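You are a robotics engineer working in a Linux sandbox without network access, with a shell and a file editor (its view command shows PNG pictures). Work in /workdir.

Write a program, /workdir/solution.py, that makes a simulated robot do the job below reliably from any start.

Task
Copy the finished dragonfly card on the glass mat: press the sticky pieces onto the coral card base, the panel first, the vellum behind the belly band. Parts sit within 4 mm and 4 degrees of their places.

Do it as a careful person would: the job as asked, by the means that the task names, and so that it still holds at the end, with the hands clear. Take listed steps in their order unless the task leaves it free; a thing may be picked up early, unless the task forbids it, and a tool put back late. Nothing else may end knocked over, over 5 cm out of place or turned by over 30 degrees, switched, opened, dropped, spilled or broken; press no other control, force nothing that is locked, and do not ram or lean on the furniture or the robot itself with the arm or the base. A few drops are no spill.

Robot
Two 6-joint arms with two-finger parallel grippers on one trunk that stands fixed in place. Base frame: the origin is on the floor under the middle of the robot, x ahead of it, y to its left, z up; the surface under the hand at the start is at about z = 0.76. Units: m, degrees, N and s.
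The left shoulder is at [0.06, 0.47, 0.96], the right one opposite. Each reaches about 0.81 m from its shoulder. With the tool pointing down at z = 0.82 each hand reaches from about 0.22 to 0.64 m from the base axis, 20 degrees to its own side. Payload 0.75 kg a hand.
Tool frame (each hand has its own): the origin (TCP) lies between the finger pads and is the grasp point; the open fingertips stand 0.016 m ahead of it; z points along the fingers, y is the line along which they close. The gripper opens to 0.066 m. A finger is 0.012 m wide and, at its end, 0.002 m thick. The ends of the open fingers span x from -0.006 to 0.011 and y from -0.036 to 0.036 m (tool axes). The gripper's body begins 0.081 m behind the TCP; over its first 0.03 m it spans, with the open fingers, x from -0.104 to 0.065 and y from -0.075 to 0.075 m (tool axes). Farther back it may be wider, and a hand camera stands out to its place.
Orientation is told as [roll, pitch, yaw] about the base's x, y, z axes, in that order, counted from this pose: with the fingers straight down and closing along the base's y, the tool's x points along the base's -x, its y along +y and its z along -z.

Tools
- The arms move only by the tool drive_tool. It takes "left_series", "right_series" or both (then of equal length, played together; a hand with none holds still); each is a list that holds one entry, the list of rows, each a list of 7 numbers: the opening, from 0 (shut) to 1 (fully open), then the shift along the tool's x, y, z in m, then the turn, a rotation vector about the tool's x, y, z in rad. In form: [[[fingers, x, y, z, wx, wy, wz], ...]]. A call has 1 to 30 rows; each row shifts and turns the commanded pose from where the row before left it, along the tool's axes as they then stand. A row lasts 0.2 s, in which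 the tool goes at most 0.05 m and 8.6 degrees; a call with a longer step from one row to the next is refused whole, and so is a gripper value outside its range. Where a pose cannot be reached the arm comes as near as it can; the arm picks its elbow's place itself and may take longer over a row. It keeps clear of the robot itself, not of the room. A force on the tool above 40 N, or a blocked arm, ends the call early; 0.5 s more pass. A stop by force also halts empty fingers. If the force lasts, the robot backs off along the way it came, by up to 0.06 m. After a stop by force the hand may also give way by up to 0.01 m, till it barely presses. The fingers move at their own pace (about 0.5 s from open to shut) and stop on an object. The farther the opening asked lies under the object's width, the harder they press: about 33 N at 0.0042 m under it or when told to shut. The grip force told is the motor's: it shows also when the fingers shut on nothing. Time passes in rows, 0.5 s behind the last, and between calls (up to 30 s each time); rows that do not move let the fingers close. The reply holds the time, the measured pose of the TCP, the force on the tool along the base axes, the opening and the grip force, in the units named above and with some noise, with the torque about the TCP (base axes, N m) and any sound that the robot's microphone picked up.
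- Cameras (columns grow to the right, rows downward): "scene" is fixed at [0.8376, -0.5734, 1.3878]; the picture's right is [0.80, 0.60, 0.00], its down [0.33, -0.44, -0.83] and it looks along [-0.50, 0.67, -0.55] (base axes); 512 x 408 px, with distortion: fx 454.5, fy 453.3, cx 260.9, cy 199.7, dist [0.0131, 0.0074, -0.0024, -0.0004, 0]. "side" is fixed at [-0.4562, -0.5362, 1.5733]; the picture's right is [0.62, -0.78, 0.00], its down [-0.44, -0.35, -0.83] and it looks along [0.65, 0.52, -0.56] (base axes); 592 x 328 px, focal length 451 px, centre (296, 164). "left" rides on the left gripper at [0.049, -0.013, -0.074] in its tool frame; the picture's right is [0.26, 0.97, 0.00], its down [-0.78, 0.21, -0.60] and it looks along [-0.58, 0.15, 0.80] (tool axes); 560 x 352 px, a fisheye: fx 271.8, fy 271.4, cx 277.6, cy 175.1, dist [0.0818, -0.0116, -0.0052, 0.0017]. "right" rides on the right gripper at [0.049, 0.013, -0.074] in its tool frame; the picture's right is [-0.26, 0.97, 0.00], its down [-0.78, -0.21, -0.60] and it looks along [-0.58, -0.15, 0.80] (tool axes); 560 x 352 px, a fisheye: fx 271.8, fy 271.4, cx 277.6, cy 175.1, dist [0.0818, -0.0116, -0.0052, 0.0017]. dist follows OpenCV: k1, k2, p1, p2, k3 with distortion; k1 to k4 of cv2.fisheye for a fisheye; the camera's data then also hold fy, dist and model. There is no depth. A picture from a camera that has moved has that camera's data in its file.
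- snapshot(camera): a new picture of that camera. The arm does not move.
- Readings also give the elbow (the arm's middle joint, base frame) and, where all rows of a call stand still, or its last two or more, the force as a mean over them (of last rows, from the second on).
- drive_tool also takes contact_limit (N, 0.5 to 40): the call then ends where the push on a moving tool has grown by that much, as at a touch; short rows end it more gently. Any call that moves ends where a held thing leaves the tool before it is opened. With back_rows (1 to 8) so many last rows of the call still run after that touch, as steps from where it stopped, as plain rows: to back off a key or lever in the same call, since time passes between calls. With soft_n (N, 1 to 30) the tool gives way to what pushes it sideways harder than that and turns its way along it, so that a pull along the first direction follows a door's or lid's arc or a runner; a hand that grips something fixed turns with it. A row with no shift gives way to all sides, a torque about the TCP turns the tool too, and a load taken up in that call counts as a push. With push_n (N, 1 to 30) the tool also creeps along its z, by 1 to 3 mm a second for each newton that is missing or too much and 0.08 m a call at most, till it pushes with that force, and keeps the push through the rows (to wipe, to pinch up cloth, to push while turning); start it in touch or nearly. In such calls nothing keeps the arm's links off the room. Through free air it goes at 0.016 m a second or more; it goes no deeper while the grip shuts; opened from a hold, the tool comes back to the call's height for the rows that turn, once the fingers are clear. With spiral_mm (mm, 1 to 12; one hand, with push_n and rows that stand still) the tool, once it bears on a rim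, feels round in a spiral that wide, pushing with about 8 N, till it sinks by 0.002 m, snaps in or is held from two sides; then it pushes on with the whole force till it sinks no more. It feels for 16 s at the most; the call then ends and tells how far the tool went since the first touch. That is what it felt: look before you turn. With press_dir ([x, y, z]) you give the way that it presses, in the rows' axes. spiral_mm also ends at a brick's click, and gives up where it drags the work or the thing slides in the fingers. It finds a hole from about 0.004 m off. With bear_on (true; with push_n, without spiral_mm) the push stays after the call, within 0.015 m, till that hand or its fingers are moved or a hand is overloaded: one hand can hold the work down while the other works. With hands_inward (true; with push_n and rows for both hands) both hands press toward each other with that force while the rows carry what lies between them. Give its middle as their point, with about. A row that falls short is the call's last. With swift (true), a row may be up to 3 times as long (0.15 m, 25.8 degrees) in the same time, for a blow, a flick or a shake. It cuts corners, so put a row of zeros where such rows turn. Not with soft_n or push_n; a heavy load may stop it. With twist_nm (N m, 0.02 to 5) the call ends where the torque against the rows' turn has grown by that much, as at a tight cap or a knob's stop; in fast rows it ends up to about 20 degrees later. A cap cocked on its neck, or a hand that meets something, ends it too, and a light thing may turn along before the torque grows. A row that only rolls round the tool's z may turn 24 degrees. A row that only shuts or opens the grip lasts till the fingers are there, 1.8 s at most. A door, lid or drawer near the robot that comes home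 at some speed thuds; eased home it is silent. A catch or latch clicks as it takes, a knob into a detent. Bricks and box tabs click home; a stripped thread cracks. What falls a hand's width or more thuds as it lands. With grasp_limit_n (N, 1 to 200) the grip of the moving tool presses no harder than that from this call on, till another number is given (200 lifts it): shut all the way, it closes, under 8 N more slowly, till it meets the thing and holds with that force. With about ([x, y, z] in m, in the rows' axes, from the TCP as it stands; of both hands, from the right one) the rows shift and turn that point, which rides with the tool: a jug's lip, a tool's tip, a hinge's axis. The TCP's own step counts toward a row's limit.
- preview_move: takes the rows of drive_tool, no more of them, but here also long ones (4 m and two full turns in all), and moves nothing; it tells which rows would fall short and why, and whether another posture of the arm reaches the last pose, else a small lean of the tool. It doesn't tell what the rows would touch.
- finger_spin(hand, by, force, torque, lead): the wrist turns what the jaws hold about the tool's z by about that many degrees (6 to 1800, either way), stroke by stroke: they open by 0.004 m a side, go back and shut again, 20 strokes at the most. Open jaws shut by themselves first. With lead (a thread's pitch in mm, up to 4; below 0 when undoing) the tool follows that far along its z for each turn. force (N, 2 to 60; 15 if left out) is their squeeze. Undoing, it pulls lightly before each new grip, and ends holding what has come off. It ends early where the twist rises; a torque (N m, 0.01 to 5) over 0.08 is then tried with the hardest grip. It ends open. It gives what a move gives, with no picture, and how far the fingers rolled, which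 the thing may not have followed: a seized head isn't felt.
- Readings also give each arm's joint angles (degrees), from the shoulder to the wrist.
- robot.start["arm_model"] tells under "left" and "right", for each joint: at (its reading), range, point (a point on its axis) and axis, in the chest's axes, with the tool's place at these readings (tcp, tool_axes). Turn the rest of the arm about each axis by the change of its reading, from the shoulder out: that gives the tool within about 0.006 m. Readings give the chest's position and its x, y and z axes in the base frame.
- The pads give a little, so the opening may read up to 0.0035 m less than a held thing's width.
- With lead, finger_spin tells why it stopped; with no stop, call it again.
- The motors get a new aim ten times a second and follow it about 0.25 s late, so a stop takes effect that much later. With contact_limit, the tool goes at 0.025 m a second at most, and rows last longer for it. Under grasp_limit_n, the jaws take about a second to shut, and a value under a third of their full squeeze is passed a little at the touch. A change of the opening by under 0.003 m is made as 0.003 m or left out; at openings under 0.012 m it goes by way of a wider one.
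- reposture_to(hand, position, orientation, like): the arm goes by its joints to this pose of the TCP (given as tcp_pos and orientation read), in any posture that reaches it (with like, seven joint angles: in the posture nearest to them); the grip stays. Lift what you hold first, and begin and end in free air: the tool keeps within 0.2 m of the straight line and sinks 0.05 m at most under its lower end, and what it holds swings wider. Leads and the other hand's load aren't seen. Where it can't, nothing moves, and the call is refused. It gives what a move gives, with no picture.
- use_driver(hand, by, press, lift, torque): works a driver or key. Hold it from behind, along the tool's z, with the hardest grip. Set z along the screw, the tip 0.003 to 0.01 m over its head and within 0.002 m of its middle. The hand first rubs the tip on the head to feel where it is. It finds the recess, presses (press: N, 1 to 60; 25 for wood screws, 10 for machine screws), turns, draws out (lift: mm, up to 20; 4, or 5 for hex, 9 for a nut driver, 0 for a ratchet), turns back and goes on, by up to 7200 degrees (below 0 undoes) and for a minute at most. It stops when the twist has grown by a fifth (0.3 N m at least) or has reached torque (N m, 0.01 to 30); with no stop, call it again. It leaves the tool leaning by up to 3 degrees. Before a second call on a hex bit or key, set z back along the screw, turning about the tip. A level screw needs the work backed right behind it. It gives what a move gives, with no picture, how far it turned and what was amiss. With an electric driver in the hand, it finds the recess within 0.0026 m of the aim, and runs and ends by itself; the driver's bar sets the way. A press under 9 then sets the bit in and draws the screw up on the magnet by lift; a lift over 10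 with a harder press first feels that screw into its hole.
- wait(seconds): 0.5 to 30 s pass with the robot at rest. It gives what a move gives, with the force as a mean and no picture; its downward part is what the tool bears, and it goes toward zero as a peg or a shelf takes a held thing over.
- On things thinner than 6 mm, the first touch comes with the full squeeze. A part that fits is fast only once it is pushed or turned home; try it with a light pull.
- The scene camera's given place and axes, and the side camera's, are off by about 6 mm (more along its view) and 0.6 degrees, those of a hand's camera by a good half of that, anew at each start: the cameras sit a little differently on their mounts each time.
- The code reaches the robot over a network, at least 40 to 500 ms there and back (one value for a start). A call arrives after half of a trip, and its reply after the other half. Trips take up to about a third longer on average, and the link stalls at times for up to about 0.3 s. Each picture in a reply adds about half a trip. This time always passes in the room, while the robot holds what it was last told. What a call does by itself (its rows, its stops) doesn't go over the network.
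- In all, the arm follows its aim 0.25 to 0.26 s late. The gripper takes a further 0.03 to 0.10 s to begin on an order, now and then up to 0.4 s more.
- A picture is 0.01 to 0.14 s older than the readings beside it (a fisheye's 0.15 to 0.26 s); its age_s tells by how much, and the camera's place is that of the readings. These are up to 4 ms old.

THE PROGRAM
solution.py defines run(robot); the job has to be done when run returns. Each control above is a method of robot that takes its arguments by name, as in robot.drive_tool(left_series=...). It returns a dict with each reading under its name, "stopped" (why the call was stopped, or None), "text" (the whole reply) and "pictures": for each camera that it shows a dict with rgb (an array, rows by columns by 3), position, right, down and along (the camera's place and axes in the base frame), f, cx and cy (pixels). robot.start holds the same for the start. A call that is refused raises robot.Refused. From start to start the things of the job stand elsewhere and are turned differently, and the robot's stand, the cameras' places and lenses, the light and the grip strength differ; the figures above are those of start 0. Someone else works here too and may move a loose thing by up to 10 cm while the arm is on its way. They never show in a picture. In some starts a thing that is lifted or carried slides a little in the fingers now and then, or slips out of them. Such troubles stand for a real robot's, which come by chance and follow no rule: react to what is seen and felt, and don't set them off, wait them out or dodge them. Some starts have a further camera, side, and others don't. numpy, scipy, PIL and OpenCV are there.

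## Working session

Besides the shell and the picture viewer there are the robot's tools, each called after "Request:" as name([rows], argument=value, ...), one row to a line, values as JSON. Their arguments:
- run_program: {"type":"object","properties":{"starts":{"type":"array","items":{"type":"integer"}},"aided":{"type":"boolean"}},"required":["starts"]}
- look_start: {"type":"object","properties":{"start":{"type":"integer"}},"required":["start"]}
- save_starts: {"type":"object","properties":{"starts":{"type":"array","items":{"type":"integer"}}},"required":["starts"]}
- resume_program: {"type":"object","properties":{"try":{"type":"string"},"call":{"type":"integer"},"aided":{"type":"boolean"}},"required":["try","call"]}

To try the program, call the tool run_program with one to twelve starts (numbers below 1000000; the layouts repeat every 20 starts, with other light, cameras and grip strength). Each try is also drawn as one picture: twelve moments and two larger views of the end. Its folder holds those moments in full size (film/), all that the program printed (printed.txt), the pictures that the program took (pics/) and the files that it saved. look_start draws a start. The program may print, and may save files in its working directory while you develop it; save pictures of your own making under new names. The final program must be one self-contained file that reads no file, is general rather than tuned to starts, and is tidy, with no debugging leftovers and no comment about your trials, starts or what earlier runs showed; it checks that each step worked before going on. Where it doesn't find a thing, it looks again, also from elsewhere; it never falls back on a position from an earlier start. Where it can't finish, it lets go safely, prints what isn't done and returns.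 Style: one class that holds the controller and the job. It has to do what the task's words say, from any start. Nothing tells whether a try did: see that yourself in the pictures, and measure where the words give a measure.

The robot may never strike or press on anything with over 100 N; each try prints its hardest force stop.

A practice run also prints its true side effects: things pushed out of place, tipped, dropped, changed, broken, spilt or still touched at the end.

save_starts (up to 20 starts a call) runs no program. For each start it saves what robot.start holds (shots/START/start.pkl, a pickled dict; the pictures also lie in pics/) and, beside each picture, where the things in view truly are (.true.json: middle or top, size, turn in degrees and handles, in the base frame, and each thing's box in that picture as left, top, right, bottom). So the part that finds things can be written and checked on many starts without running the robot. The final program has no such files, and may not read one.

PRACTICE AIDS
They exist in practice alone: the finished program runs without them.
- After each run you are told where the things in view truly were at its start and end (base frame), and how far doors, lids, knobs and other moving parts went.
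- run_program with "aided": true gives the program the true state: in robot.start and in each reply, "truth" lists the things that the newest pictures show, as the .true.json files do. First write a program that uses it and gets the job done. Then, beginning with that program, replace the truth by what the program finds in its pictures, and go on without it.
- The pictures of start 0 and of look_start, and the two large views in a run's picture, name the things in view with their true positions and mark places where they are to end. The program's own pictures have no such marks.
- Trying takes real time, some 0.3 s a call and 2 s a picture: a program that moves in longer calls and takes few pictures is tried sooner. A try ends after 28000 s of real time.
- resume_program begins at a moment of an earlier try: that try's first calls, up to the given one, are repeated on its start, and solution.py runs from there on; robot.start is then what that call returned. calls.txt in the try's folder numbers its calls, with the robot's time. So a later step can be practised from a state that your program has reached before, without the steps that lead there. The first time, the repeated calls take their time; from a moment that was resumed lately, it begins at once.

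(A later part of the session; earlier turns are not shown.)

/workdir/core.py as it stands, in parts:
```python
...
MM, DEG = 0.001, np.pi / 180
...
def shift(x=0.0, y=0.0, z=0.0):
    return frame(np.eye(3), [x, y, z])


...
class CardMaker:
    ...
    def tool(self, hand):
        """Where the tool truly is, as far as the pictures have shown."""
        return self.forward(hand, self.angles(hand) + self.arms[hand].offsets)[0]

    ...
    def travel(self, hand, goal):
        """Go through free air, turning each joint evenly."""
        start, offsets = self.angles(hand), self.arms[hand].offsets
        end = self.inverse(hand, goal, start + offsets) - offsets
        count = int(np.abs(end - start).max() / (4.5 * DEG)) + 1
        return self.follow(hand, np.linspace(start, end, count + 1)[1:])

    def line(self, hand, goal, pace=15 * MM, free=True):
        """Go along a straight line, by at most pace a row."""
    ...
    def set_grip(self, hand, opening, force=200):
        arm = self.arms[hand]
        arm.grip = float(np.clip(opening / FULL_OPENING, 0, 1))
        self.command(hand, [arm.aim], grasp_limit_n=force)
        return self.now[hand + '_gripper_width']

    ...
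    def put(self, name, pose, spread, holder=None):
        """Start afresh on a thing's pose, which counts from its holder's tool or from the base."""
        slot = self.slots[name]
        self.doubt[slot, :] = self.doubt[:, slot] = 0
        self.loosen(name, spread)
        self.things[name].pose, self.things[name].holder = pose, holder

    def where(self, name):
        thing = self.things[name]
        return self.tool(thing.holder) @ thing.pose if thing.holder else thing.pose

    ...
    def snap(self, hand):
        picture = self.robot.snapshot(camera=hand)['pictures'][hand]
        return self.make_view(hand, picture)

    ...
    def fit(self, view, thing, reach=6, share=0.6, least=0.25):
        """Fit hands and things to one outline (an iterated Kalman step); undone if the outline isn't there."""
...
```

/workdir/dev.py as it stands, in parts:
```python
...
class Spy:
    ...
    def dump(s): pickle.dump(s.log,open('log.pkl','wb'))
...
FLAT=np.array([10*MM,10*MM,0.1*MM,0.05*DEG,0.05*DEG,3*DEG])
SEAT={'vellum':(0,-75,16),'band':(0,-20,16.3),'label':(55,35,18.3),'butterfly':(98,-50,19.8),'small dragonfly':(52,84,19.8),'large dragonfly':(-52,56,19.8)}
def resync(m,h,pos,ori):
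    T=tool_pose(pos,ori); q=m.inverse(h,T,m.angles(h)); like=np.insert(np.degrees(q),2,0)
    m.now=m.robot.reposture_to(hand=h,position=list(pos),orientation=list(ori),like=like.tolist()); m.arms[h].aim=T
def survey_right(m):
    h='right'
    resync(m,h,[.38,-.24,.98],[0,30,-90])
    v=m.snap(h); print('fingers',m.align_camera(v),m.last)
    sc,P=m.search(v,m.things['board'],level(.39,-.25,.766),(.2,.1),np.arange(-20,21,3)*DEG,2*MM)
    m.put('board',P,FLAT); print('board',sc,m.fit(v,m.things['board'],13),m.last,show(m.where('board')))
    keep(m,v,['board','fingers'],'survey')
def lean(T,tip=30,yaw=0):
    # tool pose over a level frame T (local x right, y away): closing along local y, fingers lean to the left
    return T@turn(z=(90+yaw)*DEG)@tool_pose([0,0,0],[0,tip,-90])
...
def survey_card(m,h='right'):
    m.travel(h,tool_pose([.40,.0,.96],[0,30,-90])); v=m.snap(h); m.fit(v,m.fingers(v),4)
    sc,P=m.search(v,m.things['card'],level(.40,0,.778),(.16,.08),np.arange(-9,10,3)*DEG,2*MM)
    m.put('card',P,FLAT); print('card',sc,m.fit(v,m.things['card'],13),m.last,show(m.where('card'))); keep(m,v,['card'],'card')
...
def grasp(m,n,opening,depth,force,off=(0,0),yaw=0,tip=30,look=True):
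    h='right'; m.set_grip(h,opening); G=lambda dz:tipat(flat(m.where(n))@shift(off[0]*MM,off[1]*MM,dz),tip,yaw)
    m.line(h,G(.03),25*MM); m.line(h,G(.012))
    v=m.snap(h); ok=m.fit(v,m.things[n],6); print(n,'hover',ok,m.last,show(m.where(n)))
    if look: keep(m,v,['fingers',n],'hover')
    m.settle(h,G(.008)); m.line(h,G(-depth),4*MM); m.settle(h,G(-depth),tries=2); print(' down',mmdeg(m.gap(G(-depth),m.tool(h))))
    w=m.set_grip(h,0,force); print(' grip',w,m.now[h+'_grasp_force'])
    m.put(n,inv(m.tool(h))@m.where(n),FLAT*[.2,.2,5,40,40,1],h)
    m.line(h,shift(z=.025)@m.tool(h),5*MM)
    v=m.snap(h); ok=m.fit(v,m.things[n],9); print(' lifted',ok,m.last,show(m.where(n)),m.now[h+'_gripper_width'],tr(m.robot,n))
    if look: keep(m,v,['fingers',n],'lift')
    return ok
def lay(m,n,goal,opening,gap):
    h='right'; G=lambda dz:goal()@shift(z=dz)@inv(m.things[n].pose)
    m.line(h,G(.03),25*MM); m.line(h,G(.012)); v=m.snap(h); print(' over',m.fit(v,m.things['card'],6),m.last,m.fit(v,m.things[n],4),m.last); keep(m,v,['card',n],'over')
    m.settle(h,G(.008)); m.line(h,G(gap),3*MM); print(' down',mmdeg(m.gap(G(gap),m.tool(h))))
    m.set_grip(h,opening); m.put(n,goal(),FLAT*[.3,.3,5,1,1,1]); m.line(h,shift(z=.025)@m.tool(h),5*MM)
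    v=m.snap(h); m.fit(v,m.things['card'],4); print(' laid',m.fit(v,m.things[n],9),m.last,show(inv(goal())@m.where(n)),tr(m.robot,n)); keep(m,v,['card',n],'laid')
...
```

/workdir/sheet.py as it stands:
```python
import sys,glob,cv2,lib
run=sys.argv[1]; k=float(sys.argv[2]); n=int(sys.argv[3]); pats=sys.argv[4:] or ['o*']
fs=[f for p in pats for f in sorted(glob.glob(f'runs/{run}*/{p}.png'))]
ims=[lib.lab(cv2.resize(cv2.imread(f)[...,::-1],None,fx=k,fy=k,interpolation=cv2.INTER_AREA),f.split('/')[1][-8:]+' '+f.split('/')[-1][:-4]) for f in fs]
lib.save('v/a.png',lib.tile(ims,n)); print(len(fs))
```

Request:
run_program(starts=[0], aided=true)

```text
start 0: the program ran to its end; ended at 103 s after 60 calls; force stops 0; side effects: none; picture: runs/017_start0/film.png
truly, at the start (base frame, m): embossed coral panel middle [0.377, 0.284, 0.799], turned -90.0 degrees; vellum strip middle [0.296, -0.127, 0.782], turned -95.0 degrees; pearled belly band middle [0.351, -0.132, 0.783], turned -95.0 degrees; sentiment label middle [0.401, -0.192, 0.783], turned -95.0 degrees; die-cut butterfly middle [0.312, -0.227, 0.784], turned -95.0 degrees; small dragonfly middle [0.45, -0.194, 0.784], turned -95.0 degrees; large dragonfly middle [0.432, -0.088, 0.784], turned -95.0 degrees; topper board middle [0.371, -0.134, 0.771], turned -95.0 degrees; coral card base middle [0.385, 0.1, 0.777], turned -90.0 degrees; card platform middle [0.385, 0.1, 0.769], turned -90.0 degrees; yellow blending tool middle [0.56, -0.255, 0.796], turned -90.0 degrees; pink dye pad lid middle [0.586, -0.105, 0.778], turned -67.0 degrees; pink dye ink pad middle [0.586, -0.105, 0.773], turned -67.0 degrees; coral dye pad lid middle [0.602, -0.143, 0.778], turned -67.0 degrees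; panel board middle [0.377, 0.284, 0.779], turned -90.0 degrees; coral dye ink pad middle [0.602, -0.143, 0.773], turned -67.0 degrees
truly, at the end (base frame, m): embossed coral panel middle [0.386, 0.098, 0.779], turned -89.0 degrees; vellum strip middle [0.296, -0.127, 0.782], turned -95.0 degrees; pearled belly band middle [0.351, -0.132, 0.783], turned -95.0 degrees; sentiment label middle [0.401, -0.192, 0.783], turned -95.0 degrees; die-cut butterfly middle [0.312, -0.227, 0.784], turned -95.0 degrees; small dragonfly middle [0.45, -0.194, 0.784], turned -95.0 degrees; large dragonfly middle [0.432, -0.088, 0.784], turned -95.0 degrees; coral card base middle [0.385, 0.1, 0.777], turned -90.0 degrees; card platform middle [0.385, 0.1, 0.769], turned -90.0 degrees; panel board middle [0.377, 0.284, 0.779], turned -90.0 degrees; topper board middle [0.371, -0.134, 0.771], turned -95.0 degrees; pink dye pad lid middle [0.586, -0.105, 0.778], turned -67.0 degrees; pink dye ink pad middle [0.586, -0.105, 0.773], turned -67.0 degrees; orange card flap middle [0.634, 0.026, 0.768], turned to -0.0 degrees (shut 0.0, open 178.0); coral dye pad lid middle [0.602, -0.143, 0.778], turned -67.0 degrees; coral dye ink pad middle [0.602, -0.143, 0.773], turned -67.0 degrees
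truly, parts that move: leaf folder flap turns from 0 (shut) to 178 (open) degrees: -0 at the start, -0 to -0 on the way, -0 at the end; flower folder flap turns from 0 (shut) to 178 (open) degrees: -0 at the start, -0 to -0 on the way, -0 at the end; orange card flap turns from 0 (shut) to 178 (open) degrees: -0 at the start, -0 to -0 on the way, -0 at the end
fingers True (92, 102, 102)
board 0.3226328194141388 True (87, 89, 176) [ 364.79 -134.11  766.     -0.      0.    -94.81]
card 0.6452128291130066 True (123, 123, 156) [383.88  95.27 778.    -0.     0.   -89.37]
fingers True (78, 102, 102)
panel 0.6978569030761719 True (120, 120, 148) True (86, 86, 156) [380.11 279.52 800.    -0.     0.   -90.47]
True (108, 109, 148) True (84, 84, 156)
True (98, 98, 148)
True (65, 66, 148)
[380.78 280.06 800.05  -0.     0.   -90.41]
True (43, 43, 156) True (81, 116, 148) [10.39  0.69 40.25 -1.39 32.68 -0.49] ([0.385, 0.091, 0.821], -90.0, 32, [0.787, 0.855])
True (44, 44, 156) True (82, 124, 148) [10.66 -1.08 36.62 -0.31 32.04 -0.07] ([0.384, 0.09, 0.818], -89.0, 31, [0.784, 0.852])
edge [2.84 0.52 7.06]
low True (46, 52, 156) True (120, 131, 148) [ 0.67  0.3   5.75 -0.04  5.33  1.12] ([0.385, 0.099, 0.784], -89.0, 5, [0.777, 0.791])
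False (0, 3, 156) False (33, 38, 148) [ 0.67  0.3   7.75 -0.04  5.33  1.12]
 push 2 [ 0.    0.54  0.17 -0.79  0.13  0.  ] moved [ 0.38  0.27 -0.8   0.12 -0.3   0.11] [2.56, 2.99, 8.59]
held ([0.386, 0.098, 0.784], -89.0, 5, [0.777, 0.79]) 0.0203 0.2
([0.386, 0.098, 0.781], -89.0, 2, [0.777, 0.784]) [8.9, -6.3, -7.3] [392.73 159.35 797.23 -40.23   0.23  -0.09]
([0.386, 0.098, 0.78], -89.0, 2, [0.777, 0.784]) [9.1, -5.9, -8.2] [393.04 163.26 797.71 -40.24   0.13  -0.11]
([0.386, 0.098, 0.78], -89.0, 2, [0.777, 0.784]) [9.2, -5.9, -7.1] [392.44 166.64 797.33 -40.21   0.23  -0.11]
([0.386, 0.098, 0.78], -89.0, 2, [0.777, 0.784]) [9.8, -6.1, -7.3] [393.38 170.42 797.56 -40.14   0.1    0.09]
out ([0.386, 0.098, 0.78], -89.0, 2, [0.777, 0.784]) 0.0203 0.1
True (51, 51, 156) True (52, 53, 148) [ 1.56  1.09  1.97  0.01 -0.01  0.68] ([0.386, 0.098, 0.779], -89.0, 0, [0.778, 0.78])
```

```bash
cd /workdir && cat > e12.py <<'EOF'
PLACE={'vellum':(0,-44,2.5),'band':(0,-44,3.2),'large dragonfly':(-28.5,-31,6.5),'small dragonfly':(31.4,12,6),'label':(34,48.5,4.6),'butterfly':(-30.9,57.3,6)}
def run(robot):
    spy=Spy(robot); m=CardMaker(spy); spy.m=m; h='right'
    try:
        resync(m,'left',[.33,.36,1.0],[0,0,0])
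        survey_right(m); survey_card(m)
        for n,op,depth,yaw,tip in (('vellum',.04,.002,0,30),('band',.04,.002,0,30),('large dragonfly',.066,.003,0,30),('small dragonfly',.045,.003,0,30),('butterfly',.042,.003,-30,35)):
            m.set_grip(h,.066); m.line(h,shift(z=.03)@m.tool(h),25*MM)
            m.travel(h,lean(m.where('board')@shift(SEAT[n][0]*MM,SEAT[n][1]*MM,.1))); v=m.snap(h); m.fit(v,m.things['board'],9)
            m.put(n,m.where('board')@shift(*np.array(SEAT[n])*MM),FLAT*[.1,.1,2,1,1,.5])
            grasp(m,n,op,depth,3,yaw=yaw,tip=tip)
            goal=lambda:m.where('card')@shift(*np.array(PLACE[n])*MM-[0,0,.002])
            lay(m,n,goal,min(.066,m.now[h+'_gripper_width']+.012),.001)
    finally: spy.dump()
EOF
sed -i "s/    w=m.set_grip(h,0,force); print(' grip',w/    w=m.set_grip(h,0,force); print(' first',w); w=m.set_grip(h,0,force); print(' grip',w/" dev.py; cat core.py dev.py e12.py > solution.py
```

```text
(no output)
```

Request:
run_program(starts=[0], aided=true)

```text
start 0: the program crashed; ended at 212 s after 131 calls; force stops 0; side effects: dc fly is still touched; picture: runs/018_start0/film.png
truly, at the start (base frame, m): embossed coral panel middle [0.377, 0.284, 0.799], turned -90.0 degrees; vellum strip middle [0.296, -0.127, 0.782], turned -95.0 degrees; pearled belly band middle [0.351, -0.132, 0.783], turned -95.0 degrees; sentiment label middle [0.401, -0.192, 0.783], turned -95.0 degrees; die-cut butterfly middle [0.312, -0.227, 0.784], turned -95.0 degrees; small dragonfly middle [0.45, -0.194, 0.784], turned -95.0 degrees; large dragonfly middle [0.432, -0.088, 0.784], turned -95.0 degrees; topper board middle [0.371, -0.134, 0.771], turned -95.0 degrees; coral card base middle [0.385, 0.1, 0.777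], turned -90.0 degrees; card platform middle [0.385, 0.1, 0.769], turned -90.0 degrees; yellow blending tool middle [0.56, -0.255, 0.796], turned -90.0 degrees; pink dye pad lid middle [0.586, -0.105, 0.778], turned -67.0 degrees; pink dye ink pad middle [0.586, -0.105, 0.773], turned -67.0 degrees; coral dye pad lid middle [0.602, -0.143, 0.778], turned -67.0 degrees; panel board middle [0.377, 0.284, 0.779], turned -90.0 degrees; coral dye ink pad middle [0.602, -0.143, 0.773], turned -67.0 degrees
truly, at the end (base frame, m): embossed coral panel middle [0.377, 0.284, 0.799], turned -90.0 degrees; vellum strip middle [0.299, -0.129, 0.782], turned -95.0 degrees; pearled belly band middle [0.34, 0.1, 0.778], turned -90.0 degrees; sentiment label middle [0.404, -0.193, 0.783], turned -95.0 degrees; die-cut butterfly middle [0.316, -0.227, 0.811], turned -94.0 degrees; small dragonfly middle [0.399, 0.068, 0.78], turned -90.0 degrees; large dragonfly middle [0.433, -0.088, 0.784], turned -95.0 degrees; topper board middle [0.373, -0.135, 0.771], turned -95.0 degrees; panel board middle [0.377, 0.284, 0.779], turned -90.0 degrees; yellow blending tool middle [0.56, -0.255, 0.796], turned -90.0 degrees; wooden stamp middle [0.535, -0.355, 0.772], turned -82.0 degrees; pink dye pad lid middle [0.586, -0.105, 0.778], turned -67.0 degrees; coral dye pad lid middle [0.602, -0.143, 0.778], turned -67.0 degrees; coral dye ink pad middle [0.602, -0.143, 0.773], turned -67.0 degrees; pink blending tool middle [0.63, -0.255, 0.796], turned -90.0 degrees; coral card base middle [0.385, 0.1, 0.777], turned -90.0 degrees
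truly, parts that move: orange card flap turns from 0 (shut) to 178 (open) degrees: -0 at the start, -0 to -0 on the way, -0 at the end; dragonfly greeting card front turns from 0 (shut) to 178 (open) degrees: -0 at the start, -0 to -0 on the way, -0 at the end
 (107, 108, 148)
 down [-0.26 -0.67  0.   -0.28  0.15  0.34]
 laid True (148, 148, 148) [-0.03 -0.32 -0.8   0.01  0.    0.4 ] ([0.341, 0.1, 0.778], -90.0, 0, [0.778, 0.779])
large dragonfly hover True (113, 117, 117) [431.48 -88.31 785.95  -0.    -0.   -95.33]
 down [-0.51  0.25 -0.38 -0.08 -0.06 -0.14]
 first 0.0446
 grip 0.0446 4.2
STOPPED 78 stopped in row 4 (right hand): the held thing left the tool; the commanded pose is now the measured one
 lifted False (29, 103, 117) [433.19 -88.74 800.35   0.29   0.11 -95.53] 0.0276 ([0.432, -0.089, 0.784], -95.0, 0, [0.782, 0.786])
 over True (69, 70, 156) False (4, 70, 117)
 down [ 0.2   0.4   1.24  0.19  0.06 -0.  ]
 laid False (11, 113, 117) [-0.13  0.03  0.01 -0.   -0.01  0.01] ([0.432, -0.089, 0.784], -95.0, 0, [0.782, 0.786])
small dragonfly hover True (121, 126, 126) [ 450.34 -194.27  785.88    0.     -0.01  -95.4 ]
 down [-1.32 -0.32 -1.24 -0.05  0.01  0.3 ]
 first 0.022
 grip 0.022 4.8
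 lifted False (23, 111, 126) [ 450.38 -194.47  810.02    0.18    0.17  -95.48] 0.022 ([0.454, -0.195, 0.809], -95.0, 0, [0.807, 0.811])
 over True (49, 50, 156) False (16, 96, 126)
 down [-1.32 -1.9  -1.14 -0.72  0.43  0.34]
 laid True (125, 126, 126) [0.44 2.99 0.22 0.   0.   0.23] ([0.399, 0.068, 0.78], -90.0, 0, [0.778, 0.782])
butterfly hover True (80, 88, 88) [ 313.78 -229.29  785.87    0.01    0.02  -94.8 ]
 down [-0.83 -0.27  0.11 -0.08  0.05  0.11]
 first 0.0186
 grip 0.0186 4.7
 lifted False (25, 54, 88) [ 313.95 -227.44  812.49    0.36    0.18  -94.71] 0.0186 ([0.316, -0.227, 0.811], -94.0, 1, [0.809, 0.814])
Traceback (most recent call last):
  File "solution.py", line 630, in run
    lay(m,n,goal,min(.066,m.now[h+'_gripper_width']+.012),.001)
    ~~~^^^^^^^^^^^^^^^^^^^^^^^^^^^^^^^^^^^^^^^^^^^^^^^^^^^^^^^^
  File "solution.py", line 567, in lay
    m.line(h,G(.03),25*MM); m.line(h,G(.012)); v=m.snap(h); print(' over',m.fit(v,m.things['card'],6),m.last,m.fit(v,m.things[n],4),m.last); keep(m,v,['card',n],'over')
    ~~~~~~^^^^^^^^^^^^^^^^
  File "solution.py", line 235, in line
    angles = self.inverse(hand, pose, angles)
  File "solution.py", line 153, in inverse
    raise RuntimeError(f'the {hand} hand cannot reach {goal[:3, 3].round(3)}')
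RuntimeError: the right hand cannot reach [0.44 0.13 0.82]
```

```bash
cd /workdir && head -24 runs/018*/printed.txt; python sheet.py 018 .45 4 'o0[3-9]*' 'o1*' 'o2*'
```

```text
fingers True (92, 102, 102)
board 0.3220837712287903 True (87, 89, 176) [ 365.11 -134.97  766.     -0.      0.    -94.76]
card 0.6198132038116455 True (120, 121, 156) [384.67  94.86 778.    -0.     0.   -89.4 ]
vellum hover True (138, 138, 148) [ 297.06 -128.99  782.13   -0.     -0.01  -94.87]
 down [ 0.18 -0.71 -0.24 -0.23 -0.12  0.04]
 first 0.0268
 grip 0.0268 3.4
STOPPED 18 stopped in row 7 (right hand): the held thing left the tool; the commanded pose is now the measured one
 lifted False (31, 84, 148) [ 299.23 -130.73  806.16    0.38    0.06  -95.23] 0.0103 ([0.297, -0.128, 0.782], -95.0, 0, [0.782, 0.783])
 over False (38, 38, 156) False (0, 54, 148)
 down [-0.53 -0.47  0.85 -0.2   0.22 -0.15]
 laid False (13, 122, 148) [ 0.5  -0.16  0.02 -0.   -0.    0.22] ([0.297, -0.128, 0.782], -95.0, 0, [0.782, 0.783])
band hover True (141, 141, 148) [ 351.54 -133.42  782.36    0.     -0.    -95.46]
 down [ 0.49 -0.29  0.1   0.21  0.02 -0.1 ]
 first 0.0264
 grip 0.0264 4.4
 lifted True (106, 107, 148) [ 352.75 -132.08  808.47    0.48    0.77  -95.69] 0.0264 ([0.353, -0.131, 0.81], -95.0, 1, [0.809, 0.811])
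 over True (45, 48, 156) True (107, 108, 148)
 down [-0.26 -0.67  0.   -0.28  0.15  0.34]
 laid True (148, 148, 148) [-0.03 -0.32 -0.8   0.01  0.    0.4 ] ([0.341, 0.1, 0.778], -90.0, 0, [0.778, 0.779])
large dragonfly hover True (113, 117, 117) [431.48 -88.31 785.95  -0.    -0.   -95.33]
 down [-0.51  0.25 -0.38 -0.08 -0.06 -0.14]
 first 0.0446
 grip 0.0446 4.2
18
```

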